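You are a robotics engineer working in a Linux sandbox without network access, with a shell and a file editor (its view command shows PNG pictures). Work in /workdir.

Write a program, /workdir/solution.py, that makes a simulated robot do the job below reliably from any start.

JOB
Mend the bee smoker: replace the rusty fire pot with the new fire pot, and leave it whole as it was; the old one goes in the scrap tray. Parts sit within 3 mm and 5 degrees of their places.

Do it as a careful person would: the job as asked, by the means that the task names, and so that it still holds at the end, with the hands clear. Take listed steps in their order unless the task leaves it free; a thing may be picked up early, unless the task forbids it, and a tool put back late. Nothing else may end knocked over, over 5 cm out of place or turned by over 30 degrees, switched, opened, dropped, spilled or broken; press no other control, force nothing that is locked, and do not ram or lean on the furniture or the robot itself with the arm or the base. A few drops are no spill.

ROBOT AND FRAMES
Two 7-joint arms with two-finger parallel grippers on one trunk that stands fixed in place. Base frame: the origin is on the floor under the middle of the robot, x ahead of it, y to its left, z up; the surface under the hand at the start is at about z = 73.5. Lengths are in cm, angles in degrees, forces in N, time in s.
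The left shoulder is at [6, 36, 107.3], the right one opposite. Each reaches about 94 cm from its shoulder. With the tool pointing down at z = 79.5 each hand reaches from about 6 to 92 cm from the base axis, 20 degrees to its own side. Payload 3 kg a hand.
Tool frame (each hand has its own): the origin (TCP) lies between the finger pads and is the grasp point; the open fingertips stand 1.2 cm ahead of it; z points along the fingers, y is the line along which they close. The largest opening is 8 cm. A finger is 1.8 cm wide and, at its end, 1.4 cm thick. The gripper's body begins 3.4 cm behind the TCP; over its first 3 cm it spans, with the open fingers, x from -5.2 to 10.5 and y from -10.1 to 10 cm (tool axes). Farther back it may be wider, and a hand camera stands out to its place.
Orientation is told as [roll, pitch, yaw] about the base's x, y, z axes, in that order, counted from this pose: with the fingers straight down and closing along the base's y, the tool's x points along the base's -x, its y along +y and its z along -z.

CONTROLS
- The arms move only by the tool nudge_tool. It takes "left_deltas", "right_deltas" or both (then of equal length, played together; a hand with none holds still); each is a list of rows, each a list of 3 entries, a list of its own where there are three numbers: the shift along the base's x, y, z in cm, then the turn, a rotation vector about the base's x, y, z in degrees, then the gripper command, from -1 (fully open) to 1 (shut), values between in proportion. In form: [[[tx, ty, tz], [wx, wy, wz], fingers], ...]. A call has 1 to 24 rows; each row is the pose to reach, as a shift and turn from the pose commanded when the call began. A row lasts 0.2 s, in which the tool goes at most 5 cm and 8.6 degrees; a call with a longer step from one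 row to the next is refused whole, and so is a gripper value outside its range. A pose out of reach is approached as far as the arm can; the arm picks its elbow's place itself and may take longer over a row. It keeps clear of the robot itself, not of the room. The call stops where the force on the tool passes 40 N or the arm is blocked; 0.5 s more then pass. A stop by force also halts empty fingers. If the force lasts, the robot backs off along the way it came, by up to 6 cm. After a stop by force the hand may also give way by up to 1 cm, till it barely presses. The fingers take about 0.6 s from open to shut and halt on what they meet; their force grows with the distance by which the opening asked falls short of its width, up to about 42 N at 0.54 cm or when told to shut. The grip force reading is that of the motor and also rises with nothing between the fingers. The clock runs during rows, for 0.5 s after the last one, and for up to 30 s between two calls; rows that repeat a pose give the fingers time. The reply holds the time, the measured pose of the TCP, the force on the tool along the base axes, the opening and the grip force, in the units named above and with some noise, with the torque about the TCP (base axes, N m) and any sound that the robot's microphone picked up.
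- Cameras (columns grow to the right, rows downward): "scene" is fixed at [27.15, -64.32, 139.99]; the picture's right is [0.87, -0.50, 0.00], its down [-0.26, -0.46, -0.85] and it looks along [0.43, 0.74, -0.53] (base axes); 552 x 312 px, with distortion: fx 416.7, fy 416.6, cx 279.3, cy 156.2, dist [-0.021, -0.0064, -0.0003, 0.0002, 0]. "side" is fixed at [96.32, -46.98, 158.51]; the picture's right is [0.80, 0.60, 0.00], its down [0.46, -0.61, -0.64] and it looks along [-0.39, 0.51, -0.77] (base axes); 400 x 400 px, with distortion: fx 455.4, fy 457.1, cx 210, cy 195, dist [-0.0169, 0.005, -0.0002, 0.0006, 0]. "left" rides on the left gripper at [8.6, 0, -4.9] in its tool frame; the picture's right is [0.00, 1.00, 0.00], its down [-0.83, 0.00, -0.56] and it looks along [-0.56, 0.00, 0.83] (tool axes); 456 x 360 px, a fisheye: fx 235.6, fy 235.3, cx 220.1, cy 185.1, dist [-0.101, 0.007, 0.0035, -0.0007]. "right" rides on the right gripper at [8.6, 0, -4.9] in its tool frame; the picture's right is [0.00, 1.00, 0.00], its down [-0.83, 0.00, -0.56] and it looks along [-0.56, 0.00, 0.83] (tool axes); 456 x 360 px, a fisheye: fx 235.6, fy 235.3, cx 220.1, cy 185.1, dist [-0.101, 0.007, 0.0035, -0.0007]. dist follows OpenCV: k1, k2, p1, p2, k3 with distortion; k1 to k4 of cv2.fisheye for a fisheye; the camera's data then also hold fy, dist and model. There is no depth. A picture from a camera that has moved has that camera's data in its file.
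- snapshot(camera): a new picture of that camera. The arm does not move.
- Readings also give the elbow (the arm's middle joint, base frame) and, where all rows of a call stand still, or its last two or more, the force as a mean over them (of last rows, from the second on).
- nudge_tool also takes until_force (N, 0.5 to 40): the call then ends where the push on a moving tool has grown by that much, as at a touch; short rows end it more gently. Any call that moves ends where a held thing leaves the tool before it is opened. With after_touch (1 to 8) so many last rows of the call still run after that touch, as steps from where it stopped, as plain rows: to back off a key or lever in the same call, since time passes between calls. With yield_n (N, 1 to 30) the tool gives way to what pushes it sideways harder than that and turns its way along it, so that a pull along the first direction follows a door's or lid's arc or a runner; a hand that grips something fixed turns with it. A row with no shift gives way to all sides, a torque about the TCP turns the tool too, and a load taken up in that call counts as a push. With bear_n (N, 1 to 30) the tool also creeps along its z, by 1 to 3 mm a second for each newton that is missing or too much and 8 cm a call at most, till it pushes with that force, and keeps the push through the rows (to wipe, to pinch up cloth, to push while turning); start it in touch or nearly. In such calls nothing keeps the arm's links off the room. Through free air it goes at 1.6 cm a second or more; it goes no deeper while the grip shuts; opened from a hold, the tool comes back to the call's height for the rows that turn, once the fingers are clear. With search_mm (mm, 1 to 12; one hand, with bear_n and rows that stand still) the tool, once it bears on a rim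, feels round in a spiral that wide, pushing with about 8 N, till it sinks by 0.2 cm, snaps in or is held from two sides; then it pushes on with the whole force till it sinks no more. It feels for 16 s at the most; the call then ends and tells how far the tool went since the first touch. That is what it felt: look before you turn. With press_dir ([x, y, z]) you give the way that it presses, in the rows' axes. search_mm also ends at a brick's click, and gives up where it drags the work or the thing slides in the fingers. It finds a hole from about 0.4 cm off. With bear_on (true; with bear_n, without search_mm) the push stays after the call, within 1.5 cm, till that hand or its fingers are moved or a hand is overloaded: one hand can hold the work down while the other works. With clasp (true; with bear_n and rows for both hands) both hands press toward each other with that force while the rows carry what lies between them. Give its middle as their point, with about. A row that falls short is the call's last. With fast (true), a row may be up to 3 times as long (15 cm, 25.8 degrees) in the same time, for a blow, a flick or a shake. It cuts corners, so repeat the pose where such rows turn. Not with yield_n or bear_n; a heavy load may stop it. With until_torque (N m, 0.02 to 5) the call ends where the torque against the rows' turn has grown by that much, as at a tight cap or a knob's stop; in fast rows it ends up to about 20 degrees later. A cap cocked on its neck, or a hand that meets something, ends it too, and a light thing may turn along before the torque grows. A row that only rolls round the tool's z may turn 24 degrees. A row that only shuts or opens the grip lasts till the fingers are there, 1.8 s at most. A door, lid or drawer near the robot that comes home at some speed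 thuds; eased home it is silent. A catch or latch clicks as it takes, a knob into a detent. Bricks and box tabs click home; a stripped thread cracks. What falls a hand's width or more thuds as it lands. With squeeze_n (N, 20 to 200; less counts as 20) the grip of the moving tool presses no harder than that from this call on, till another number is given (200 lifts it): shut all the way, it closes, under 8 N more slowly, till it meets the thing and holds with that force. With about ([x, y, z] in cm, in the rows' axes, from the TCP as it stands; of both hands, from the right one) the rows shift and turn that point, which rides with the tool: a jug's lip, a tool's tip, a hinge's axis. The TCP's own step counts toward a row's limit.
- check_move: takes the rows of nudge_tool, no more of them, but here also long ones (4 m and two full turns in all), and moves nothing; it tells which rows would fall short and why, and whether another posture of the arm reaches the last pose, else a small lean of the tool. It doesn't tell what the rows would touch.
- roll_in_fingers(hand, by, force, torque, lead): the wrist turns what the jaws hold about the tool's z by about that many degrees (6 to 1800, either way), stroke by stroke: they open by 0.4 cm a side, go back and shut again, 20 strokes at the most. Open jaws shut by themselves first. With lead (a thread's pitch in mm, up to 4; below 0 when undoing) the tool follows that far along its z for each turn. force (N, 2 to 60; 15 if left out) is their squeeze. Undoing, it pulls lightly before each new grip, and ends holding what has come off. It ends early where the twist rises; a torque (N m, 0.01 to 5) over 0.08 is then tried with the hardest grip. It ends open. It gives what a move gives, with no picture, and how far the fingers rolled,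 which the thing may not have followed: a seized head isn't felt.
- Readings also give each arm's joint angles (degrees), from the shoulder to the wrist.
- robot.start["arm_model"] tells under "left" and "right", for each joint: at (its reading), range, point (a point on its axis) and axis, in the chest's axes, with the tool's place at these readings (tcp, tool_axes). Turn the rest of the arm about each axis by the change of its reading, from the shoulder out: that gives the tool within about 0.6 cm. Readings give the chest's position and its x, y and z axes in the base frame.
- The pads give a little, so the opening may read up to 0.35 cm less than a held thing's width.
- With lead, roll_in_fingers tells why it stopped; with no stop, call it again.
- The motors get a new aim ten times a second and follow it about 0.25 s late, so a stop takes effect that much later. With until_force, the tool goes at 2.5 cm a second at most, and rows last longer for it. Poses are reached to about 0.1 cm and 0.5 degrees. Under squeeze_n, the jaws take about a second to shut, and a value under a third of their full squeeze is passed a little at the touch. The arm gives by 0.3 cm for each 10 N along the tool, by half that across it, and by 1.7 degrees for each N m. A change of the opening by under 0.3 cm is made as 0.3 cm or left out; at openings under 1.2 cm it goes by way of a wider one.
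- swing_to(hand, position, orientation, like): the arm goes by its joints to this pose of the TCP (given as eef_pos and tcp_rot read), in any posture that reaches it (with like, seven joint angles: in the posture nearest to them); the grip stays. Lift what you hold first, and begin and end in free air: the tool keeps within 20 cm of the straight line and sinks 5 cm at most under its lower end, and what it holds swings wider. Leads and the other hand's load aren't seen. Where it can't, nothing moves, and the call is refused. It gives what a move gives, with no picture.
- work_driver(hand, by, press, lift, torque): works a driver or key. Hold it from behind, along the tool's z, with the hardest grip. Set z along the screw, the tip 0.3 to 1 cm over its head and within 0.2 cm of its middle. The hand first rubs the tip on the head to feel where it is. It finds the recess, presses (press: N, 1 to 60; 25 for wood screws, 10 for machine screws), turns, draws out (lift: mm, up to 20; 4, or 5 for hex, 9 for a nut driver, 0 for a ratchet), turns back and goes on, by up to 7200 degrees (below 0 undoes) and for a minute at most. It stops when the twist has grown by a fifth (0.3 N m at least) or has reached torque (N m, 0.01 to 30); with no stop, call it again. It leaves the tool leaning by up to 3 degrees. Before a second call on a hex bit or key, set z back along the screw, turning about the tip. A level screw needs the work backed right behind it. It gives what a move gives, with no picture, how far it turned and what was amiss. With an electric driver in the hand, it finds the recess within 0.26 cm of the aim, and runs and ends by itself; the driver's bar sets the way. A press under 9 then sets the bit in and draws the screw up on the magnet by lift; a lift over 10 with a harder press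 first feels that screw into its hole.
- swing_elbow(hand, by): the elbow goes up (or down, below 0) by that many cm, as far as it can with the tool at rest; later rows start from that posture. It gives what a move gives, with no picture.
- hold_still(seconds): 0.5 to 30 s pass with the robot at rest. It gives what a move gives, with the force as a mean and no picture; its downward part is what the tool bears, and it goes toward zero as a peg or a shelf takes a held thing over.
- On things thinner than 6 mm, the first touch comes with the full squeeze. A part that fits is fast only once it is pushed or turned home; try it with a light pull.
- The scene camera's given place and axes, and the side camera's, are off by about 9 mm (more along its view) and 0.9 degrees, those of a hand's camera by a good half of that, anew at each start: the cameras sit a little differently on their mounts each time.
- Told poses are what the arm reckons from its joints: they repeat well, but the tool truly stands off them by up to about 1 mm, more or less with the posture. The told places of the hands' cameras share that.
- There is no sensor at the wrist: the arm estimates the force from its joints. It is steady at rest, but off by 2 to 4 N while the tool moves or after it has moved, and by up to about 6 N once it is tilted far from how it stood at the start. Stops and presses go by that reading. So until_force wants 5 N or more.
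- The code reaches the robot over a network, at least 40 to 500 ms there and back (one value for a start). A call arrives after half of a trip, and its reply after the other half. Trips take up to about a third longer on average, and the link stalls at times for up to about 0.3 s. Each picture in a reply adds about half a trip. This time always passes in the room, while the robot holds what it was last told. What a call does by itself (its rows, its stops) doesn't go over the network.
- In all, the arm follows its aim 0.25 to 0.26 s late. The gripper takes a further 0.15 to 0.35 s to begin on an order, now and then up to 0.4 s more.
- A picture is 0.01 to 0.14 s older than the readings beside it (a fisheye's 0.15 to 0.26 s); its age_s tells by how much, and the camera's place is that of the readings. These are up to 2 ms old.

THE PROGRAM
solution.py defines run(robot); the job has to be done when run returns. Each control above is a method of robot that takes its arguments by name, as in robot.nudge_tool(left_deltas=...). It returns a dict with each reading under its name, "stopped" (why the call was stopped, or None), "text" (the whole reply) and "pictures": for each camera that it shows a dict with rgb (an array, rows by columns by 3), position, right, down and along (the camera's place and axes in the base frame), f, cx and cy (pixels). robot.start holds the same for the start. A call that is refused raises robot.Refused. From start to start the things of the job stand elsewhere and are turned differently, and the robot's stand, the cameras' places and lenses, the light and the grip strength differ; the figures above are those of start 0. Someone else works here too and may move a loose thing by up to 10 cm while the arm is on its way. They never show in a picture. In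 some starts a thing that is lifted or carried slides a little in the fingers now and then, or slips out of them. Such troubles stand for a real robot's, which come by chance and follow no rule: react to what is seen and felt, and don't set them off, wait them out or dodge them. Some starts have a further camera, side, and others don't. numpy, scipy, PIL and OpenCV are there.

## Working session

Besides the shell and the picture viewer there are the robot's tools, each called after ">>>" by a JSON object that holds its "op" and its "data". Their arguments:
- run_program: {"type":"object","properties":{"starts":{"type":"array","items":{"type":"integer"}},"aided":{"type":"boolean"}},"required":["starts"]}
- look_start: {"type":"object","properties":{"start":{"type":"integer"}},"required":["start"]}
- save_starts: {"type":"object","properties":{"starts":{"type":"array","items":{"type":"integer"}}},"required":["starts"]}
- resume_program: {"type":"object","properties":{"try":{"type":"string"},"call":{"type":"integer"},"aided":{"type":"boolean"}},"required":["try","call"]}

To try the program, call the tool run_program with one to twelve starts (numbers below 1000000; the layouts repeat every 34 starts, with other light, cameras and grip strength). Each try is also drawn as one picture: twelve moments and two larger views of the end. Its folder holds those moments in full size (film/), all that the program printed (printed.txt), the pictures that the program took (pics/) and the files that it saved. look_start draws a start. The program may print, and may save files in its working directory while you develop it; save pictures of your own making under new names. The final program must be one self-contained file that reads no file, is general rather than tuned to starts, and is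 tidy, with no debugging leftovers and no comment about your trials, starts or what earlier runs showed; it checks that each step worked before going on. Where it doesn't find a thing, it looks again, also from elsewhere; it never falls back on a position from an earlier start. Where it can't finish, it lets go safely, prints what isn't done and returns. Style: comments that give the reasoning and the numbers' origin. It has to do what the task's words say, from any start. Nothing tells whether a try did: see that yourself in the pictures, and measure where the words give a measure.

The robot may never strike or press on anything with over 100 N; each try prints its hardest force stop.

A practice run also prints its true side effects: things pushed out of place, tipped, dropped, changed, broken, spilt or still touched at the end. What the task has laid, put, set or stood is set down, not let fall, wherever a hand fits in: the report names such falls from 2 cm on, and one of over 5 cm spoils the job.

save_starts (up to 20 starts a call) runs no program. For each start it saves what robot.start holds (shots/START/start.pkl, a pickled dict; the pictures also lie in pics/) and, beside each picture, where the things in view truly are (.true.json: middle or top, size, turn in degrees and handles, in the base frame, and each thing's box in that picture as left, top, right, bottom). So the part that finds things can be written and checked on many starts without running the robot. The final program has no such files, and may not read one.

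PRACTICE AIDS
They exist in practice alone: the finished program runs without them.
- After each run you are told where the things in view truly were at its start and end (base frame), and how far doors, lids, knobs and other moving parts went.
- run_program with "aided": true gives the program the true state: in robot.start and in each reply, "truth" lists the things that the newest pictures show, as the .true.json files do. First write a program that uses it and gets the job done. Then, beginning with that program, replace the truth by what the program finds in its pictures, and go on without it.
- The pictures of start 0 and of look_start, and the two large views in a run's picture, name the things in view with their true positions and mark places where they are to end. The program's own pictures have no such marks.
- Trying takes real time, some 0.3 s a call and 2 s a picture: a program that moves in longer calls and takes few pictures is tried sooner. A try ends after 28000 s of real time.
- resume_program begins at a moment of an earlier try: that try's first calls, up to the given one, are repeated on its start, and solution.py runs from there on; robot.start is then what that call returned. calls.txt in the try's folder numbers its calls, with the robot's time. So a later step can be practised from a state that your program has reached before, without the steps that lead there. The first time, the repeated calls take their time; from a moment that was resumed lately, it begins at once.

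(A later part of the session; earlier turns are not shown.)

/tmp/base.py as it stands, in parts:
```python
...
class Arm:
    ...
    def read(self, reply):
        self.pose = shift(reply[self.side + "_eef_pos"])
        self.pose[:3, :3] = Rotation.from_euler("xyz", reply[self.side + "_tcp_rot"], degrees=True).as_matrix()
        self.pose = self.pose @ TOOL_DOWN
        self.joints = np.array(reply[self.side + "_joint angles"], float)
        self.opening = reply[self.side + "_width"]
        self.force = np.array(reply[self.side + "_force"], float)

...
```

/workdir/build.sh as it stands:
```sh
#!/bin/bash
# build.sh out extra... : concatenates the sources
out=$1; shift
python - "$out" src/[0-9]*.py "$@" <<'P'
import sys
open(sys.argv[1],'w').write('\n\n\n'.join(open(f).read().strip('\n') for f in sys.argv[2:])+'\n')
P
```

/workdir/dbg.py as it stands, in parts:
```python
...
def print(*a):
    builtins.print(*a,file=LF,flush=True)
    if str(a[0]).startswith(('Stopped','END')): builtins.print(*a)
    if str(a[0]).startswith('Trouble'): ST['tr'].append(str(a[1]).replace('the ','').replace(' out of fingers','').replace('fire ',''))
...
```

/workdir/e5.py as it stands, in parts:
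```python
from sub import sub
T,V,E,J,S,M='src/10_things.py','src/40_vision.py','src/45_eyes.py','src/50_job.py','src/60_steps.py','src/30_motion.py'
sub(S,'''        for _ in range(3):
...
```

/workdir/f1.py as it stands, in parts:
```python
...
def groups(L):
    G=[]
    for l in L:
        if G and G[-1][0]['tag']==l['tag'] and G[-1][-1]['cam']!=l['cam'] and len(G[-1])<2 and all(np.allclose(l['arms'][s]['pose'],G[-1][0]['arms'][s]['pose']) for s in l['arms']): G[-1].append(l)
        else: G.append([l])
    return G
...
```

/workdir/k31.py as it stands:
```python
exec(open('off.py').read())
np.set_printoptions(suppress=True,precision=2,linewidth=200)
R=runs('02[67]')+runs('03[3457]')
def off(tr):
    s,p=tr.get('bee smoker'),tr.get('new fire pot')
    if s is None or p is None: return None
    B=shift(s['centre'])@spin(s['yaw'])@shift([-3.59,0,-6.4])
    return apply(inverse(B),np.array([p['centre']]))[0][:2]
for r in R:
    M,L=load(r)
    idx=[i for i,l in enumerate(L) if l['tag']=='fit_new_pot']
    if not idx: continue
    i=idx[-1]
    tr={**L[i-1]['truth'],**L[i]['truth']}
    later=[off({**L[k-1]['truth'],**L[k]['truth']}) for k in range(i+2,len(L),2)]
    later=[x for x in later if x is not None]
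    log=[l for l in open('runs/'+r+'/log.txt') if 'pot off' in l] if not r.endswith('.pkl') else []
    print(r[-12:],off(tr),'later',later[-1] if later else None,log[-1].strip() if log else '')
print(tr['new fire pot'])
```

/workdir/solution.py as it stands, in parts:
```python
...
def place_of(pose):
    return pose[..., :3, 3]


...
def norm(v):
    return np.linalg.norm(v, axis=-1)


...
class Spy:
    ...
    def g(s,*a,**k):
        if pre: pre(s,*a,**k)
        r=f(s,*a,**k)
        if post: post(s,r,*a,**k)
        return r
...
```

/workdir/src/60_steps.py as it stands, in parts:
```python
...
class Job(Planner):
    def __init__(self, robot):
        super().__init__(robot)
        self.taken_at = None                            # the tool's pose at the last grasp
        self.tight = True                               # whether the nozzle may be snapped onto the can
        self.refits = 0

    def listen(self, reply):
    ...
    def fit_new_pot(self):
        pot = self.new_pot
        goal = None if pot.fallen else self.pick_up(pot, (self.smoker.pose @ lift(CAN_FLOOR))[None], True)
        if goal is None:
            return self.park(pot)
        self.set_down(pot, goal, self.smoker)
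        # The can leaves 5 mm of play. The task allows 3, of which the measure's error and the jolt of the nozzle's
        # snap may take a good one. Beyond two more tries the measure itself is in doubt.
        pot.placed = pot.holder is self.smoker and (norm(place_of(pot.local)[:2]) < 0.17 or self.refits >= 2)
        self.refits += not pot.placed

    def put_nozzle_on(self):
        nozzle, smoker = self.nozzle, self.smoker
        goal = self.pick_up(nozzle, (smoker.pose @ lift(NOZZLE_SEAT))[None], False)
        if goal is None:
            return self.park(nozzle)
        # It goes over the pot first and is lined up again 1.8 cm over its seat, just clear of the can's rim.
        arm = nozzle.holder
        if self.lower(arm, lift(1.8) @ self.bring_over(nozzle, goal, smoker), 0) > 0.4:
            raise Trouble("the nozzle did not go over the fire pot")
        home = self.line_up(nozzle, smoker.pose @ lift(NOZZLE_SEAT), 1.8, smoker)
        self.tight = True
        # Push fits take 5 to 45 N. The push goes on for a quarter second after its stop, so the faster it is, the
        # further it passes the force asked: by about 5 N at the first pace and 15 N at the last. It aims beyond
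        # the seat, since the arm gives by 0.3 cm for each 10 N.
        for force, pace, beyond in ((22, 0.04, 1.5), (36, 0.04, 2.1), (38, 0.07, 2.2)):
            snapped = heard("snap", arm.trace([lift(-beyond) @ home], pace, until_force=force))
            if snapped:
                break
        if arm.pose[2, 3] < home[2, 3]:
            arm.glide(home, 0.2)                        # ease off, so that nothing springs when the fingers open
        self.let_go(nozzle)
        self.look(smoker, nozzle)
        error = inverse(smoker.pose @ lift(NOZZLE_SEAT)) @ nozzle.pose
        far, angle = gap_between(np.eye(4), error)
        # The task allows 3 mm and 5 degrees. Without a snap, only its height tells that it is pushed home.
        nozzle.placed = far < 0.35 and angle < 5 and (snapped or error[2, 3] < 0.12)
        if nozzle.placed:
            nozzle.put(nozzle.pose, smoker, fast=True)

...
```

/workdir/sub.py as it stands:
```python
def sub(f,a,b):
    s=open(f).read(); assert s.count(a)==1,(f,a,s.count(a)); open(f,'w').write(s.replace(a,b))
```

>>> {"op": "run_program", "data": {"starts": [131,140,141,135,127,115,24,113,106,116,119,109], "aided": true}}

```text
start 131: the program ran to its end; ended at 359 s after 160 calls; force stops 1, the hardest at 42 N; side effects: none; picture: runs/039_start131/film.png
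truly, at the start (base frame, cm): bee smoker middle [50.1, -12.3, 79.9], turned -45.0 degrees; new fire pot middle [71.4, -15.3, 80.7], turned -24.0 degrees; smoker nozzle middle [47.2, -9.4, 91.0], turned -45.0 degrees; porch scrap top [65.2, 11.2, 73.9], turned -66.0 degrees; scrap tray middle [65.2, 11.2, 75.0], turned -66.0 degrees; smoker leaflet middle [90.3, 5.8, 86.8], turned -84.0 degrees
truly, at the end (base frame, cm): bee smoker middle [48.6, -10.0, 79.9], turned -43.0 degrees; new fire pot middle [46.0, -7.5, 81.1], turned -16.0 degrees; smoker nozzle middle [45.7, -7.3, 91.0], turned -42.0 degrees; rusty fire pot middle [65.2, 11.1, 81.2], turned -38.0 degrees; porch scrap top [65.2, 11.2, 73.9], turned -66.0 degrees
END nozzle [ 0.07 -0.    0.  ] yaw 1.0 tilt 1 cpu 84 ['nozzle has been moved']

start 140: the program ran to its end; ended at 254 s after 110 calls; force stops 0; side effects: none; picture: runs/039_start140/film.png
truly, at the start (base frame, cm): bee smoker middle [74.7, -0.5, 79.9], turned -147.0 degrees; new fire pot middle [48.6, 2.7, 80.7], turned 48.0 degrees; smoker nozzle middle [78.1, 1.7, 91.0], turned -147.0 degrees; porch scrap top [53.7, 23.6, 73.9], turned -120.0 degrees; scrap tray middle [53.7, 23.6, 75.0], turned -120.0 degrees
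truly, at the end (base frame, cm): bee smoker middle [75.4, 0.1, 79.9], turned -147.0 degrees; new fire pot middle [78.4, 1.9, 81.2], turned 38.0 degrees; smoker nozzle middle [78.7, 2.2, 91.0], turned -146.0 degrees; rusty fire pot middle [53.5, 23.6, 81.2], turned -136.0 degrees; porch scrap top [53.7, 23.6, 73.9], turned -120.0 degrees; scrap tray middle [53.7, 23.6, 75.0], turned -120.0 degrees
END nozzle [0.12 0.04 0.  ] yaw 1.0 tilt 0 cpu 63 []

start 141: the program ran to its end; ended at 271 s after 121 calls; force stops 0; side effects: none; picture: runs/039_start141/film.png
truly, at the start (base frame, cm): bee smoker middle [69.9, -18.9, 79.9], turned -111.0 degrees; new fire pot middle [84.6, -33.3, 80.7], turned -51.0 degrees; smoker nozzle middle [71.4, -15.1, 91.0], turned -111.0 degrees; porch scrap top [68.6, 9.6, 73.9], turned -67.0 degrees; scrap tray middle [68.6, 9.6, 75.0], turned -67.0 degrees
truly, at the end (base frame, cm): bee smoker middle [70.2, -18.0, 79.9], turned -112.0 degrees; new fire pot middle [71.5, -14.6, 81.2], turned -40.0 degrees; smoker nozzle middle [71.7, -14.3, 91.0], turned -110.0 degrees; rusty fire pot middle [68.7, 9.5, 81.2], turned -97.0 degrees; porch scrap top [68.6, 9.6, 73.9], turned -67.0 degrees
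END nozzle [0.04 0.   0.  ] yaw 2.0 tilt 0 cpu 58 []

start 135: the program ran to its end; ended at 340 s after 129 calls; force stops 0; side effects: none; picture: runs/039_start135/film.png
truly, at the start (base frame, cm): bee smoker middle [75.1, -2.7, 79.9], turned -160.0 degrees; new fire pot middle [70.7, -22.2, 80.7], turned -52.0 degrees; smoker nozzle middle [78.9, -1.3, 91.0], turned -160.0 degrees; porch scrap top [62.5, 20.1, 73.9], turned -111.0 degrees; scrap tray middle [62.5, 20.1, 75.0], turned -111.0 degrees
truly, at the end (base frame, cm): bee smoker middle [76.1, -2.2, 79.9], turned -160.0 degrees; new fire pot middle [79.5, -1.1, 81.2], turned -43.0 degrees; smoker nozzle middle [79.9, -0.9, 91.0], turned -160.0 degrees; rusty fire pot middle [62.5, 19.8, 81.2], turned -138.0 degrees; porch scrap top [62.5, 20.1, 73.9], turned -111.0 degrees; scrap tray middle [62.5, 20.1, 75.0], turned -111.0 degrees
END nozzle [0.01 0.08 0.  ] yaw 0.0 tilt 0 cpu 82 ['rusty pot slipped']

start 127: the program ran to its end; ended at 307 s after 114 calls; force stops 0; side effects: none; picture: runs/039_start127/film.png
truly, at the start (base frame, cm): bee smoker middle [80.3, -15.8, 79.9], turned -124.0 degrees; new fire pot middle [56.3, -33.8, 80.7], turned -157.0 degrees; smoker nozzle middle [82.5, -12.4, 91.0], turned -124.0 degrees; porch scrap top [59.0, 2.4, 73.9], turned -65.0 degrees
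truly, at the end (base frame, cm): bee smoker middle [80.6, -15.3, 79.9], turned -126.0 degrees; new fire pot middle [82.7, -12.3, 81.2], turned -146.0 degrees; smoker nozzle middle [83.0, -12.0, 91.0], turned -126.0 degrees; rusty fire pot middle [59.1, 2.3, 81.2], turned -110.0 degrees; porch scrap top [59.0, 2.4, 73.9], turned -65.0 degrees
END nozzle [-0.05  0.    0.  ] yaw 0.0 tilt 0 cpu 56 []

start 115: the program ran to its end; ended at 260 s after 113 calls; force stops 0; side effects: none; picture: runs/039_start115/film.png
truly, at the start (base frame, cm): bee smoker middle [74.9, -15.1, 79.9], turned -162.0 degrees; new fire pot middle [58.6, -24.2, 80.7], turned -57.0 degrees; smoker nozzle middle [78.7, -13.9, 91.0], turned -162.0 degrees; porch scrap top [71.7, 13.7, 73.9], turned -94.0 degrees; scrap tray middle [71.7, 13.7, 75.0], turned -94.0 degrees
truly, at the end (base frame, cm): bee smoker middle [75.5, -15.2, 79.9], turned -162.0 degrees; new fire pot middle [78.8, -13.9, 81.2], turned -55.0 degrees; smoker nozzle middle [79.3, -13.9, 91.0], turned -161.0 degrees; rusty fire pot middle [71.7, 13.6, 81.2], turned -154.0 degrees; porch scrap top [71.7, 13.7, 73.9], turned -94.0 degrees
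END nozzle [ 0.01 -0.06  0.  ] yaw 1.0 tilt 0 cpu 59 []

start 24: the program ran to its end; ended at 296 s after 117 calls; force stops 0; side effects: none; picture: runs/039_start24/film.png
truly, at the start (base frame, cm): bee smoker middle [51.1, -8.2, 79.9], turned -94.0 degrees; new fire pot middle [64.8, -4.1, 80.7], turned 31.0 degrees; smoker nozzle middle [51.4, -4.2, 91.0], turned -94.0 degrees; porch scrap top [58.0, 20.7, 73.9], turned 162.0 degrees; scrap tray middle [58.0, 20.7, 75.0], turned 162.0 degrees
truly, at the end (base frame, cm): bee smoker middle [51.2, -7.7, 79.9], turned -94.0 degrees; new fire pot middle [51.4, -4.1, 81.2], turned 23.0 degrees; smoker nozzle middle [51.5, -3.7, 91.0], turned -94.0 degrees; rusty fire pot middle [57.9, 20.7, 81.2], turned -78.0 degrees; porch scrap top [58.0, 20.7, 73.9], turned 162.0 degrees; scrap tray middle [58.0, 20.7, 75.0], turned 162.0 degrees
END nozzle [0.02 0.02 0.  ] yaw 0.0 tilt 0 cpu 60 []

start 113: the program ran to its end; ended at 257 s after 118 calls; force stops 0; side effects: none; picture: runs/039_start113/film.png
truly, at the start (base frame, cm): bee smoker middle [71.2, -2.3, 79.9], turned -39.0 degrees; new fire pot middle [55.4, -9.1, 80.7], turned 126.0 degrees; smoker nozzle middle [68.1, 0.2, 91.0], turned -39.0 degrees; porch scrap top [82.0, 26.3, 73.9], turned -54.0 degrees
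truly, at the end (base frame, cm): bee smoker middle [70.6, -1.9, 79.9], turned -38.0 degrees; new fire pot middle [67.9, 0.3, 81.2], turned 131.0 degrees; smoker nozzle middle [67.5, 0.6, 91.1], turned -38.0 degrees; rusty fire pot middle [82.0, 26.2, 81.2], turned -9.0 degrees; porch scrap top [82.0, 26.3, 73.9], turned -54.0 degrees
END nozzle [0.05 0.06 0.1 ] yaw 0.0 tilt 1 cpu 65 ['nozzle has been moved']

start 106: the program ran to its end; ended at 279 s after 117 calls; force stops 0; side effects: none; picture: runs/039_start106/film.png
truly, at the start (base frame, cm): bee smoker middle [74.7, -0.5, 79.9], turned -147.0 degrees; new fire pot middle [48.6, 2.7, 80.7], turned 48.0 degrees; smoker nozzle middle [78.1, 1.7, 91.0], turned -147.0 degrees; porch scrap top [53.7, 23.6, 73.9], turned -120.0 degrees; scrap tray middle [53.7, 23.6, 75.0], turned -120.0 degrees
truly, at the end (base frame, cm): bee smoker middle [75.1, -0.1, 79.9], turned -149.0 degrees; new fire pot middle [78.1, 1.7, 81.2], turned 3.0 degrees; smoker nozzle middle [78.5, 2.0, 91.0], turned -148.0 degrees; rusty fire pot middle [53.8, 23.5, 81.2], turned -119.0 degrees; porch scrap top [53.7, 23.6, 73.9], turned -120.0 degrees; scrap tray middle [53.7, 23.6, 75.0], turned -120.0 degrees
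END nozzle [ 0.03 -0.05  0.  ] yaw 1.0 tilt 1 cpu 62 []

start 116: the program ran to its end; ended at 253 s after 115 calls; force stops 0; side effects: none; picture: runs/039_start116/film.png
truly, at the start (base frame, cm): bee smoker middle [73.9, -3.6, 79.9], turned -63.0 degrees; new fire pot middle [73.7, -24.8, 80.7], turned -27.0 degrees; smoker nozzle middle [72.1, 0.0, 91.0], turned -63.0 degrees; porch scrap top [63.1, 22.7, 73.9], turned -55.0 degrees; scrap tray middle [63.1, 22.7, 75.0], turned -55.0 degrees
truly, at the end (base frame, cm): bee smoker middle [73.8, -2.3, 79.9], turned -63.0 degrees; new fire pot middle [72.2, 0.8, 81.2], turned -4.0 degrees; smoker nozzle middle [72.0, 1.3, 91.0], turned -62.0 degrees; rusty fire pot middle [63.3, 22.7, 81.2], turned -56.0 degrees; porch scrap top [63.1, 22.7, 73.9], turned -55.0 degrees; scrap tray middle [63.1, 22.7, 75.0], turned -55.0 degrees
END nozzle [0.01 0.03 0.  ] yaw 1.0 tilt 0 cpu 61 []

start 119: the program ran to its end; ended at 292 s after 112 calls; force stops 0; side effects: none; picture: runs/039_start119/film.png
truly, at the start (base frame, cm): bee smoker middle [65.9, -4.0, 79.9], turned -115.0 degrees; new fire pot middle [51.4, -16.4, 80.7], turned -40.0 degrees; smoker nozzle middle [67.6, -0.3, 91.0], turned -115.0 degrees; porch scrap top [61.3, 23.9, 73.9], turned -90.0 degrees; scrap tray middle [61.3, 23.9, 75.0], turned -90.0 degrees
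truly, at the end (base frame, cm): bee smoker middle [66.5, -2.7, 79.9], turned -116.0 degrees; new fire pot middle [68.0, 0.6, 81.2], turned -46.0 degrees; smoker nozzle middle [68.3, 0.9, 91.0], turned -115.0 degrees; rusty fire pot middle [61.3, 23.8, 81.2], turned -108.0 degrees; porch scrap top [61.3, 23.9, 73.9], turned -90.0 degrees; scrap tray middle [61.3, 23.9, 75.0], turned -90.0 degrees
END nozzle [0.01 0.04 0.  ] yaw 1.0 tilt 0 cpu 64 []

start 109: the program ran to its end; ended at 255 s after 112 calls; force stops 0; side effects: none; picture: runs/039_start109/film.png
truly, at the start (base frame, cm): bee smoker middle [70.7, -15.4, 79.9], turned -120.0 degrees; new fire pot middle [68.4, -31.2, 80.7], turned -93.0 degrees; smoker nozzle middle [72.7, -11.9, 91.0], turned -120.0 degrees; porch scrap top [78.5, 3.8, 73.9], turned 16.0 degrees
truly, at the end (base frame, cm): bee smoker middle [71.4, -15.6, 79.9], turned -121.0 degrees; new fire pot middle [73.3, -12.5, 81.2], turned -78.0 degrees; smoker nozzle middle [73.4, -12.1, 91.0], turned -120.0 degrees; rusty fire pot middle [78.5, 3.7, 81.2], turned -133.0 degrees; porch scrap top [78.5, 3.8, 73.9], turned 16.0 degrees
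END nozzle [-0.   -0.09  0.  ] yaw 1.0 tilt 0 cpu 64 []
```

```bash
cd /workdir; export OMP_NUM_THREADS=1 OPENBLAS_NUM_THREADS=1; cat runs/039_start131/log.txt; for s in 115 109 141 24; do echo == $s; grep -A12 "^fit_new_pot" runs/039_start$s/log.txt; done; sed -i "s/^R=.*/R=runs('039')/" k31.py k33.py; python k31.py; python k33.py
```

```text
survey  [call 0 t 0 view 2]
take_nozzle_off  [call 20 t 40 view 12]
      call 34 t 86.6  ['heard: pop']
      OFF look view 17 smoker  [-0.1   0.25  0.01] yaw -0.7 tilt 0 believed 0.0
park nozzle [call 38 t 91 view 18]
scrap_old_pot  [call 50 t 115 view 22]
   pick rusty fire pot right (0, 5.84)
fit_new_pot  [call 68 t 156 view 28]
   pick new fire pot right (0, 5.84)
   pot off [0.04 0.06] True
put_nozzle_on  [call 87 t 197 view 34]
   pick nozzle left (0, 2.28)
Trouble: the nozzle has been moved
regroup  [call 91 t 207 view 36]
      locate leaflet 0.79 share 0.57 col 0.50 n 373 [90.5  5.6 86.8] 0
put_nozzle_on  [call 96 t 216 view 38]
   pick nozzle left (0, 2.28)
      push 22 z 96.07 [2.1, 2.1, 1.9] True
      push 36 z 95.85 [-0.4, 3.2, 1.4] True
      call 117 t 266.9 stopped in row 9 (left hand): the force on the tool passed its limit at 42 N (the readings []
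      push 38 z 95.82 [-0.5, 4.0, 1.4] True
   nozzle off [0.03 0.08 0.18] [ 1.86  1.03 -0.59] False
take_nozzle_off  [call 121 t 271 view 46]
put_nozzle_on  [call 140 t 318 view 52]
      push 22 z 95.92 [0.6, 2.3, -1.5] True
      call 152 t 345.6 stopped in row 15 (left hand): the force on the tool changed by as much as was asked; the  ['heard: snap']
      push 36 z 95.64 [0.5, 3.4, 0.8] True
   nozzle off [0.02 0.01 0.07] [0.74 0.39 0.59] True
Done: the rusty fire pot is in the scrap tray, the new one is in the can, and the nozzle is back on.
END nozzle [ 0.07 -0.    0.  ] yaw 1.0 tilt 1 cpu 84 ['nozzle has been moved']
== 115
fit_new_pot  [call 70 t 166 view 28]
   pick new fire pot right (0, 5.84)
   pot off [-0.03 -0.16] True
put_nozzle_on  [call 88 t 206 view 34]
   pick nozzle right (0, 2.28)
      call 104 t 245.6 stopped in row 21 (right hand): the force on the tool changed by as much as was asked; the ['heard: snap']
      push 22 z 95.69 [1.7, -1.3, 2.1] True
   nozzle off [ 0.04  0.01 -0.  ] [-0.37  0.24  0.23] True
Done: the rusty fire pot is in the scrap tray, the new one is in the can, and the nozzle is back on.
END nozzle [ 0.01 -0.06  0.  ] yaw 1.0 tilt 0 cpu 59 []
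== 109
fit_new_pot  [call 68 t 161 view 28]
   pick new fire pot right (0, 5.84)
   pot off [0.   0.12] True
put_nozzle_on  [call 86 t 200 view 34]
   pick nozzle right (0, 2.28)
      call 104 t 241.8 stopped in row 20 (right hand): the force on the tool changed by as much as was asked; the ['heard: snap']
      push 22 z 95.66 [0.1, -0.1, 1.4] True
   nozzle off [-0.    0.    0.01] [0.08 0.04 1.03] True
Done: the rusty fire pot is in the scrap tray, the new one is in the can, and the nozzle is back on.
END nozzle [-0.   -0.09  0.  ] yaw 1.0 tilt 0 cpu 64 []
== 141
fit_new_pot  [call 69 t 159 view 28]
   pick new fire pot right (0, 5.84)
   pot off [-0.06  0.04] True
put_nozzle_on  [call 91 t 207 view 34]
   pick nozzle right (0, 2.28)
      push 22 z 96.02 [2.0, 0.1, -0.1] True
      call 112 t 255.6 stopped in row 17 (right hand): the force on the tool changed by as much as was asked; the ['heard: snap']
      push 36 z 95.63 [0.4, -0.3, 0.0] True
   nozzle off [0.05 0.08 0.03] [-0.36 -0.04  1.47] True
Done: the rusty fire pot is in the scrap tray, the new one is in the can, and the nozzle is back on.
END nozzle [0.04 0.   0.  ] yaw 2.0 tilt 0 cpu 58 []
== 24
fit_new_pot  [call 67 t 173 view 28]
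   pick new fire pot left (0, 5.84)
   pot off [-0.03 -0.03] True
put_nozzle_on  [call 87 t 227 view 34]
   pick nozzle right (0, 2.28)
      push 22 z 95.92 [0.2, 0.5, -2.1] True
      call 108 t 278.7 stopped in row 12 (right hand): the force on the tool changed by as much as was asked; the ['heard: snap']
      push 36 z 95.65 [1.7, -0.2, 1.5] True
   nozzle off [ 0.05 -0.06  0.01] [-0.17 -0.25  0.88] True
Done: the rusty fire pot is in the scrap tray, the new one is in the can, and the nozzle is back on.
END nozzle [0.02 0.02 0.  ] yaw 0.0 tilt 0 cpu 60 []
039_start106 [0.01 0.12] later [0.09 0.  ] pot off [-0.02  0.06] True
039_start109 [-0.01  0.17] later [-0.05  0.03] pot off [0.   0.12] True
039_start113 [0.11 0.01] later [0.11 0.07] pot off [0.02 0.02] True
039_start115 [ 0.05 -0.15] later [ 0.05 -0.22] pot off [-0.03 -0.16] True
039_start116 [ 0.24 -0.03] later [ 0.1  -0.02] pot off [0.16 0.02] True
039_start119 [-0.17  0.01] later [-0.03 -0.1 ] pot off [-0.05 -0.03] True
039_start127 [ 0.01 -0.01] later [-0.07 -0.06] pot off [-0.12 -0.02] True
039_start131 [0.05 0.08] later [-0.02  0.06] pot off [0.04 0.06] True
039_start135 [0.11 0.1 ] later [0.02 0.13] pot off [-0.  0.] True
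039_start140 [-0.04  0.09] later [0.09 0.12] pot off [-0.02  0.07] True
039_start141 [-0.05 -0.  ] later [-0.05 -0.07] pot off [-0.06  0.04] True
039_start24 [-0.02 -0.05] later [-0.02 -0.05] pot off [-0.03 -0.03] True
{'name': 'new fire pot', 'centre': [51.5, -4.1, 81.2], 'size': [5.9, 5.9, 14.5], 'yaw': 23.0, 'tilt': 0, 'foot_top_z': [73.9, 88.4]}
039_start106 l hover [-0.63  0.04] tilt 0 end [-0.41 -0.05] smoker moved [-0.17  0.11] pot rel [ 0.08 -0.11] toolz [ 0.09  0.18 -0.98] tooly [-0.87  0.5 ] 22
039_start109 r hover [-0.49 -0.  ] tilt 0 end [-0.44 -0.09] smoker moved [-0.05  0.09] pot rel [-0.03 -0.14] toolz [-0.01 -0.01 -1.  ] tooly [ 0.01 -1.  ] 22
039_start113 l hover [-0.46  0.07] tilt 0 end [-0.39  0.06] smoker moved [-0.22 -0.05] pot rel [0.   0.06] toolz [-0.01  0.   -1.  ] tooly [0.86 0.51] 22
039_start115 r hover [-0.43  0.01] tilt 0 end [-0.43 -0.06] smoker moved [0.03 0.09] pot rel [ 0.   -0.06] toolz [-0.  0. -1.] tooly [ 0.7  -0.71] 22
039_start116 l hover [-0.43 -0.04] tilt 0 end [-0.43  0.03] smoker moved [-0.09  0.27] pot rel [-0.13  0.01] toolz [-0.01 -0.   -1.  ] tooly [-0.02  1.  ] 36
039_start119 l hover [-0.61  0.03] tilt 0 end [-0.43  0.04] smoker moved [-0.36  0.05] pot rel [ 0.13 -0.11] toolz [-0. -0. -1.] tooly [-0.7   0.71] 36
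039_start127 r hover [-0.35 -0.02] tilt 0 end [-0.49  0.  ] smoker moved [-0.  0.] pot rel [-0.08 -0.06] toolz [-0.3   0.3  -0.91] tooly [-0.71 -0.71] 36
039_start131 l hover [-0.51  0.07] tilt 0 end [-0.37 -0.  ] smoker moved [-0.42  0.02] pot rel [-0.01 -0.2 ] toolz [ 0.21 -0.12 -0.97] tooly [0.5  0.87] 36
039_start135 l hover [-0.55  0.02] tilt 0 end [-0.43  0.08] smoker moved [-0.35 -0.09] pot rel [-0.09  0.03] toolz [-0.06  0.21 -0.98] tooly [-0.96 -0.26] 36
039_start140 l hover [-0.46  0.01] tilt 0 end [-0.32  0.04] smoker moved [-0.28 -0.06] pot rel [0.14 0.03] toolz [ 0.09  0.18 -0.98] tooly [-0.87  0.49] 36
039_start141 r hover [-0.5   0.04] tilt 0 end [-0.4  0. ] smoker moved [-0.06 -0.13] pot rel [ 0.   -0.06] toolz [-0.01  0.01 -1.  ] tooly [-0.26 -0.97] 36
039_start24 r hover [-0.42  0.02] tilt 0 end [-0.42  0.02] smoker moved [ 0.01 -0.1 ] pot rel [ 0. -0.] toolz [-0.  0. -1.] tooly [-0. -1.] 36
[-0.49  0.02 -0.41  0.01 -0.16  0.02  0.   -0.05  0.06  0.02]
[0.08 0.03 0.04 0.05 0.15 0.11 0.08 0.08 0.04 0.04]
start [-0.45 -0.   17.5 ] [0.03 0.03 0.  ] {'name': 'smoker nozzle', 'centre': [51.4, -4.2, 91.0], 'size': [9.2, 8.0, 12.0], 'yaw': -94.0, 'tilt': 0, 'foot_top_z': [85.0, 97.0]}
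[[ 1.   -0.44  0.62 -0.06 -0.48  0.36]
 [-0.44  1.   -0.51 -0.46  0.4  -0.25]
 [ 0.62 -0.51  1.    0.13 -0.32  0.14]
 [-0.06 -0.46  0.13  1.   -0.22 -0.25]
 [-0.48  0.4  -0.32 -0.22  1.   -0.19]
 [ 0.36 -0.25  0.14 -0.25 -0.19  1.  ]]
```

```bash
cd /workdir; python - <<'P'
import glob,re
from collections import Counter
c=Counter()
for f in sorted(glob.glob('runs/0[123]*/log.txt')):
    t=open(f).read()
    for part in t.split('put_nozzle_on')[1:]:
        m=re.search(r'nozzle off \[([^\]]*)\] \[([^\]]*)\] (\w+)',part)
        if not m: continue
        pre=part[:m.start()]; pushes=re.findall(r'push (\d+) z ([\d.]+)',pre); snap='snap' in pre
        c[(len(pushes),snap,m.group(3))]+=1
        if not snap or m.group(3)!='True' or len(pushes)>2: print(f,pushes,snap,m.groups())
print(c)
P
```

```text
runs/022_start32/log.txt [('22', '95.66'), ('22', '94.43'), ('36', '94.4'), ('38', '94.39')] True (' 0.03 -0.06  0.03', '-0.05  0.14 -0.15', 'True')
runs/028_start128/log.txt [('22', '95.69'), ('22', '95.08'), ('36', '95.07'), ('38', '95.07')] True (' 0.13 -0.05  0.03', '-0.33 -0.11 -0.63', 'True')
runs/039_start131/log.txt [('22', '96.07'), ('36', '95.85'), ('38', '95.82')] False ('0.03 0.08 0.18', ' 1.86  1.03 -0.59', 'False')
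Counter({(2, True, 'True'): 47, (1, True, 'True'): 37, (4, True, 'True'): 2, (3, False, 'False'): 1})
```

```bash
cd /workdir; tail -22 runs/028_start128/log.txt; echo; tail -18 runs/022_start32/log.txt
```

```text
      OFF look view 31 nozzle  [-0.26  0.24  0.05] yaw 0 tilt 112 believed 111.4
      OFF look view 31 rusty fire pot  [ 0.02  0.42 -0.04] yaw 0 tilt 0 believed 0.1
park nozzle [call 93 t 267 view 32]
   pick nozzle right (90, 2.28)
   lower 0.27
scrap_old_pot  [call 114 t 314 view 40]
   pick rusty fire pot right (0, 5.84)
fit_new_pot  [call 133 t 353 view 46]
   pick new fire pot right (0, 5.84)
   pot off [0.05 0.06] True
put_nozzle_on  [call 155 t 400 view 52]
   pick nozzle right (0, 2.28)
      call 176 t 454.2  ['heard: snap']
      push 22 z 95.69 [-0.8, -1.6, 22.1] False
      call 177 t 455.7 stopped in row 3 (right hand): the force on the tool passed its limit at 40 N (the reading []
      push 22 z 95.08 [-0.6, 1.3, 2.9] True
      push 36 z 95.07 [-1.0, -1.6, 24.6] False
      call 179 t 460.8 stopped in row 7 (right hand): the force on the tool passed its limit at 44 N (the reading []
      push 38 z 95.07 [0.0, -0.1, 4.7] True
   nozzle off [ 0.13 -0.05  0.03] [-0.33 -0.11 -0.63] True
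Done: the rusty fire pot is in the scrap tray, the new one is in the can, and the nozzle is back on.
END nozzle [ 0.07 -0.01  0.  ] yaw -1.0 tilt 0 cpu 124 ['test drop', 'no free place for left hand', 'fingers missed nozzle', 'fingers missed nozzle']

find new fire pot [call 79 t 191 view 28]
      locate new fire pot 1.01 share 0.96 col 0.34 n 145 [ 58.6 -12.1  80.8] 0
      locate new fire pot 1.10 share 0.76 col 0.80 n 230 [ 58.5 -12.   80.8] 0
   found new fire pot [ 58.51 -11.95  80.75] tilt 0
      locate leaflet 0.77 share 0.58 col 0.46 n 267 [108.1   6.1  86.8] 0
fit_new_pot  [call 87 t 203 view 34]
   pick new fire pot right 12
   pot off [ 0.03 -0.07] True
put_nozzle_on  [call 105 t 244 view 40]
   pick nozzle right 12
      call 128 t 298.3  ['heard: snap']
      push 22 z 95.66 [-1.9, -0.3, 21.0] False
      push 22 z 94.43 [-1.8, 0.4, 4.2] True
      push 36 z 94.4 [-2.1, 1.1, 18.8] False
      push 38 z 94.39 [-1.8, 1.2, 30.2] False
   nozzle off [ 0.03 -0.06  0.03] [-0.05  0.14 -0.15] True
Done: the rusty fire pot is in the scrap tray, the new one is in the can, and the nozzle is back on.
END nozzle [0.01 0.04 0.  ] yaw 0.0 tilt 0 cpu 50 ['new pot slipped']
```

```bash
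cd /workdir; python - <<'P'
exec(open('sub.py').read())
f='src/60_steps.py'
sub(f,'''        self.refits = 0
''','''        self.misfits = {self.new_pot: 0, self.nozzle: 0}    # how often each has not sat right
''')
sub(f,'''(norm(place_of(pot.local)[:2]) < 0.17 or self.refits >= 2)
        self.refits += not pot.placed''','''(norm(place_of(pot.local)[:2]) < 0.17 or self.misfits[pot] >= 2)
        self.misfits[pot] += not pot.placed''')
sub(f,'''        # The task allows 3 mm and 5 degrees. Without a snap, only its height tells that it is pushed home.
        nozzle.placed = far < 0.35 and angle < 5 and (snapped or error[2, 3] < 0.12)
''','''        # The task allows 3 mm and 5 degrees. Without a snap it may be cocked, and is put on anew; from the third
        # time on, its height has to tell that it is home.
        nozzle.placed = far < 0.3 and angle < 5 and (snapped or self.misfits[nozzle] >= 2 and error[2, 3] < 0.12)
        self.misfits[nozzle] += not nozzle.placed
''')
sub(f,'''        self.taken_at = None                            # the tool's pose at the last grasp
        self.tight = True                               # whether''','''        self.taken_at = None                                # the tool's pose at the last grasp
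        self.tight = True                                   # whether''')
P
grep -h "nozzle off" runs/0[23]*/log.txt | python -c "
import sys,re,numpy as np
v=np.array([[float(x) for g in re.findall(r'\[([^\]]*)\]',l) for x in g.split()] for l in sys.stdin])
print(len(v),np.sort(np.linalg.norm(v[:,:3],axis=1))[-8:],np.sort(np.linalg.norm(v[:,3:],axis=1))[-8:])"
./build.sh solution.py; python lint.py solution.py; awk 'length>120' solution.py | wc -l; cp solution.py old/final_v2.py
```

```text
87 [0.15811388 0.15937377 0.16431677 0.16792856 0.17233688 0.18248288
 0.19849433 0.19924859] [1.05233075 1.05726061 1.12476664 1.17217746 1.1997083  1.36872203
 1.5139683  2.20649043]
unused def run
0
```

>>> {"op": "run_program", "data": {"starts": [142,143,144,145,146,147,148,149,150,151,152,153], "aided": false}}

```text
start 142: the program ran to its end; ended at 279 s after 113 calls; force stops 0; side effects: none; picture: runs/040_start142/film.png
truly, at the start (base frame, cm): bee smoker middle [68.8, -11.8, 79.9], turned -87.0 degrees; new fire pot middle [86.3, -2.2, 80.7], turned -43.0 degrees; smoker nozzle middle [68.5, -7.8, 91.0], turned -87.0 degrees; porch scrap top [76.6, 18.7, 73.9], turned -104.0 degrees; scrap tray middle [76.6, 18.7, 75.0], turned -104.0 degrees
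truly, at the end (base frame, cm): bee smoker middle [68.7, -10.9, 79.9], turned -86.0 degrees; new fire pot middle [68.4, -7.1, 81.2], turned -98.0 degrees; smoker nozzle middle [68.4, -6.8, 91.0], turned -87.0 degrees; rusty fire pot middle [76.4, 18.7, 81.2], turned -60.0 degrees; porch scrap top [76.6, 18.7, 73.9], turned -104.0 degrees
Done: the rusty fire pot is in the scrap tray, the new one is in the can, and the nozzle is back on.

start 143: the program ran to its end; ended at 318 s after 130 calls; force stops 0; side effects: none; picture: runs/040_start143/film.png
truly, at the start (base frame, cm): bee smoker middle [70.7, -15.4, 79.9], turned -120.0 degrees; new fire pot middle [68.4, -31.2, 80.7], turned -93.0 degrees; smoker nozzle middle [72.7, -11.9, 91.0], turned -120.0 degrees; porch scrap top [78.5, 3.8, 73.9], turned 16.0 degrees; scrap tray middle [78.5, 3.8, 75.0], turned 16.0 degrees
truly, at the end (base frame, cm): bee smoker middle [71.2, -15.4, 79.9], turned -120.0 degrees; new fire pot middle [73.0, -12.4, 81.2], turned -77.0 degrees; smoker nozzle middle [73.2, -11.9, 91.0], turned -119.0 degrees; rusty fire pot middle [78.5, 3.7, 81.2], turned -132.0 degrees; porch scrap top [78.5, 3.8, 73.9], turned 16.0 degrees
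Trouble: the new fire pot slipped out of the fingers
Done: the rusty fire pot is in the scrap tray, the new one is in the can, and the nozzle is back on.

start 144: the program ran to its end; ended at 262 s after 113 calls; force stops 0; side effects: none; picture: runs/040_start144/film.png
truly, at the start (base frame, cm): bee smoker middle [79.6, -4.7, 79.9], turned -72.0 degrees; new fire pot middle [63.5, -22.9, 80.7], turned -141.0 degrees; smoker nozzle middle [78.4, -0.9, 91.0], turned -72.0 degrees; porch scrap top [71.3, 20.8, 73.9], turned -106.0 degrees
truly, at the end (base frame, cm): bee smoker middle [79.5, -4.2, 79.9], turned -73.0 degrees; new fire pot middle [78.5, -0.7, 81.2], turned -124.0 degrees; smoker nozzle middle [78.3, -0.3, 91.0], turned -72.0 degrees; rusty fire pot middle [71.1, 20.7, 81.2], turned -61.0 degrees; porch scrap top [71.3, 20.8, 73.9], turned -106.0 degrees; scrap tray middle [71.3, 20.8, 75.0], turned -106.0 degrees
Trouble: the nozzle slipped out of the fingers
Done: the rusty fire pot is in the scrap tray, the new one is in the can, and the nozzle is back on.

start 145: the program ran to its end; ended at 287 s after 129 calls; force stops 0; side effects: none; picture: runs/040_start145/film.png
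truly, at the start (base frame, cm): bee smoker middle [69.2, -4.8, 79.9], turned -111.0 degrees; new fire pot middle [45.3, 2.7, 80.7], turned -54.0 degrees; smoker nozzle middle [70.6, -1.1, 91.0], turned -111.0 degrees; porch scrap top [53.6, 24.9, 73.9], turned -118.0 degrees; scrap tray middle [53.6, 24.9, 75.0], turned -118.0 degrees
truly, at the end (base frame, cm): bee smoker middle [69.3, -4.3, 79.9], turned -111.0 degrees; new fire pot middle [70.5, -0.9, 81.2], turned -45.0 degrees; smoker nozzle middle [70.7, -0.5, 91.0], turned -110.0 degrees; rusty fire pot middle [53.6, 25.0, 81.2], turned -92.0 degrees; porch scrap top [53.6, 24.9, 73.9], turned -118.0 degrees; scrap tray middle [53.6, 24.9, 75.0], turned -118.0 degrees
Trouble: the nozzle slipped out of the fingers
Done: the rusty fire pot is in the scrap tray, the new one is in the can, and the nozzle is back on.

start 146: the program ran to its end; ended at 290 s after 113 calls; force stops 0; side effects: none; picture: runs/040_start146/film.png
truly, at the start (base frame, cm): bee smoker middle [72.8, -2.5, 79.9], turned -68.0 degrees; new fire pot middle [77.3, -23.3, 80.7], turned -106.0 degrees; smoker nozzle middle [71.3, 1.3, 91.0], turned -68.0 degrees; porch scrap top [65.0, 18.6, 73.9], turned -101.0 degrees; scrap tray middle [65.0, 18.6, 75.0], turned -101.0 degrees
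truly, at the end (base frame, cm): bee smoker middle [72.9, -2.2, 79.9], turned -66.0 degrees; new fire pot middle [71.4, 1.2, 81.2], turned -77.0 degrees; smoker nozzle middle [71.2, 1.5, 91.0], turned -64.0 degrees; rusty fire pot middle [65.0, 18.7, 81.2], turned -57.0 degrees; porch scrap top [65.0, 18.6, 73.9], turned -101.0 degrees; scrap tray middle [65.0, 18.6, 75.0], turned -101.0 degrees
Done: the rusty fire pot is in the scrap tray, the new one is in the can, and the nozzle is back on.

start 147: the program ran to its end; ended at 410 s after 163 calls; force stops 0; side effects: none; picture: runs/040_start147/film.png
truly, at the start (base frame, cm): bee smoker middle [71.2, -2.3, 79.9], turned -39.0 degrees; new fire pot middle [55.4, -9.1, 80.7], turned 126.0 degrees; smoker nozzle middle [68.1, 0.2, 91.0], turned -39.0 degrees; porch scrap top [82.0, 26.3, 73.9], turned -54.0 degrees
truly, at the end (base frame, cm): bee smoker middle [70.3, -1.7, 79.9], turned -38.0 degrees; new fire pot middle [67.5, 0.5, 81.2], turned 140.0 degrees; smoker nozzle middle [67.2, 0.8, 91.0], turned -39.0 degrees; rusty fire pot middle [82.0, 26.3, 81.2], turned -9.0 degrees; porch scrap top [82.0, 26.3, 73.9], turned -54.0 degrees
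Trouble: the nozzle slipped out of the fingers
Done: the rusty fire pot is in the scrap tray, the new one is in the can, and the nozzle is back on.

start 148: the program ran to its end; ended at 260 s after 111 calls; force stops 0; side effects: none; picture: runs/040_start148/film.png
truly, at the start (base frame, cm): bee smoker middle [66.5, -12.5, 79.9], turned -97.0 degrees; new fire pot middle [44.9, 5.3, 80.7], turned -113.0 degrees; smoker nozzle middle [66.9, -8.5, 91.0], turned -97.0 degrees; porch scrap top [63.7, 12.5, 73.9], turned 156.0 degrees; scrap tray middle [63.7, 12.5, 75.0], turned 156.0 degrees
truly, at the end (base frame, cm): bee smoker middle [66.5, -12.3, 79.9], turned -97.0 degrees; new fire pot middle [67.0, -8.7, 81.2], turned -119.0 degrees; smoker nozzle middle [67.0, -8.3, 91.0], turned -97.0 degrees; rusty fire pot middle [63.8, 12.5, 81.2], turned -85.0 degrees; porch scrap top [63.7, 12.5, 73.9], turned 156.0 degrees; scrap tray middle [63.7, 12.5, 75.0], turned 156.0 degrees
Done: the rusty fire pot is in the scrap tray, the new one is in the can, and the nozzle is back on.

start 149: the program ran to its end; ended at 373 s after 165 calls; force stops 0; side effects: none; picture: runs/040_start149/film.png
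truly, at the start (base frame, cm): bee smoker middle [74.9, -15.1, 79.9], turned -162.0 degrees; new fire pot middle [58.6, -24.2, 80.7], turned -57.0 degrees; smoker nozzle middle [78.7, -13.9, 91.0], turned -162.0 degrees; porch scrap top [71.7, 13.7, 73.9], turned -94.0 degrees
truly, at the end (base frame, cm): bee smoker middle [76.6, -14.8, 79.9], turned -160.0 degrees; new fire pot middle [80.0, -13.6, 81.2], turned -60.0 degrees; smoker nozzle middle [80.3, -13.4, 91.0], turned -160.0 degrees; rusty fire pot middle [71.8, 13.8, 81.2], turned -69.0 degrees; porch scrap top [71.7, 13.7, 73.9], turned -94.0 degrees
Trouble: the rusty fire pot slipped out of the fingers
Trouble: the rusty fire pot slipped out of the fingers
Done: the rusty fire pot is in the scrap tray, the new one is in the can, and the nozzle is back on.

start 150: the program ran to its end; ended at 282 s after 137 calls; force stops 0; side effects: none; picture: runs/040_start150/film.png
truly, at the start (base frame, cm): bee smoker middle [73.9, -3.6, 79.9], turned -63.0 degrees; new fire pot middle [73.7, -24.8, 80.7], turned -27.0 degrees; smoker nozzle middle [72.1, 0.0, 91.0], turned -63.0 degrees; porch scrap top [63.1, 22.7, 73.9], turned -55.0 degrees; scrap tray middle [63.1, 22.7, 75.0], turned -55.0 degrees
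truly, at the end (base frame, cm): bee smoker middle [73.8, -3.2, 79.9], turned -63.0 degrees; new fire pot middle [72.3, -0.1, 81.2], turned -4.0 degrees; smoker nozzle middle [72.0, 0.4, 91.0], turned -62.0 degrees; rusty fire pot middle [63.2, 22.6, 81.2], turned -56.0 degrees; porch scrap top [63.1, 22.7, 73.9], turned -55.0 degrees; scrap tray middle [63.1, 22.7, 75.0], turned -55.0 degrees
Trouble: the rusty fire pot slipped out of the fingers
Done: the rusty fire pot is in the scrap tray, the new one is in the can, and the nozzle is back on.

start 151: the program ran to its end; ended at 276 s after 121 calls; force stops 0; side effects: none; picture: runs/040_start151/film.png
truly, at the start (base frame, cm): bee smoker middle [70.9, -9.0, 79.9], turned -89.0 degrees; new fire pot middle [77.6, -27.0, 80.7], turned 48.0 degrees; smoker nozzle middle [70.8, -4.9, 91.0], turned -89.0 degrees; porch scrap top [62.5, 12.0, 73.9], turned -109.0 degrees; scrap tray middle [62.5, 12.0, 75.0], turned -109.0 degrees
truly, at the end (base frame, cm): bee smoker middle [71.1, -8.2, 79.9], turned -89.0 degrees; new fire pot middle [71.0, -4.7, 81.2], turned 58.0 degrees; smoker nozzle middle [71.1, -4.2, 91.0], turned -88.0 degrees; rusty fire pot middle [62.6, 12.0, 81.2], turned -79.0 degrees; porch scrap top [62.5, 12.0, 73.9], turned -109.0 degrees; scrap tray middle [62.5, 12.0, 75.0], turned -109.0 degrees
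Done: the rusty fire pot is in the scrap tray, the new one is in the can, and the nozzle is back on.

start 152: the program ran to its end; ended at 286 s after 110 calls; force stops 0; side effects: none; picture: runs/040_start152/film.png
truly, at the start (base frame, cm): bee smoker middle [55.1, -1.4, 79.9], turned -135.0 degrees; new fire pot middle [71.7, 0.5, 80.7], turned 33.0 degrees; smoker nozzle middle [58.0, 1.5, 91.0], turned -135.0 degrees; porch scrap top [62.3, 20.7, 73.9], turned -54.0 degrees; scrap tray middle [62.3, 20.7, 75.0], turned -54.0 degrees
truly, at the end (base frame, cm): bee smoker middle [55.5, -0.9, 79.9], turned -135.0 degrees; new fire pot middle [58.0, 1.8, 81.2], turned 17.0 degrees; smoker nozzle middle [58.3, 2.0, 91.0], turned -135.0 degrees; rusty fire pot middle [62.1, 20.6, 81.2], turned -114.0 degrees; porch scrap top [62.3, 20.7, 73.9], turned -54.0 degrees; scrap tray middle [62.3, 20.7, 75.0], turned -54.0 degrees
Done: the rusty fire pot is in the scrap tray, the new one is in the can, and the nozzle is back on.

start 153: the program ran to its end; ended at 242 s after 116 calls; force stops 0; side effects: none; picture: runs/040_start153/film.png
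truly, at the start (base frame, cm): bee smoker middle [65.9, -4.0, 79.9], turned -115.0 degrees; new fire pot middle [51.4, -16.4, 80.7], turned -40.0 degrees; smoker nozzle middle [67.6, -0.3, 91.0], turned -115.0 degrees; porch scrap top [61.3, 23.9, 73.9], turned -90.0 degrees; scrap tray middle [61.3, 23.9, 75.0], turned -90.0 degrees
truly, at the end (base frame, cm): bee smoker middle [66.4, -2.9, 79.9], turned -116.0 degrees; new fire pot middle [67.7, 0.1, 81.2], turned -26.0 degrees; smoker nozzle middle [68.2, 0.7, 91.0], turned -115.0 degrees; rusty fire pot middle [61.3, 23.8, 81.2], turned -105.0 degrees; porch scrap top [61.3, 23.9, 73.9], turned -90.0 degrees; scrap tray middle [61.3, 23.9, 75.0], turned -90.0 degrees
Done: the rusty fire pot is in the scrap tray, the new one is in the can, and the nozzle is back on.
```

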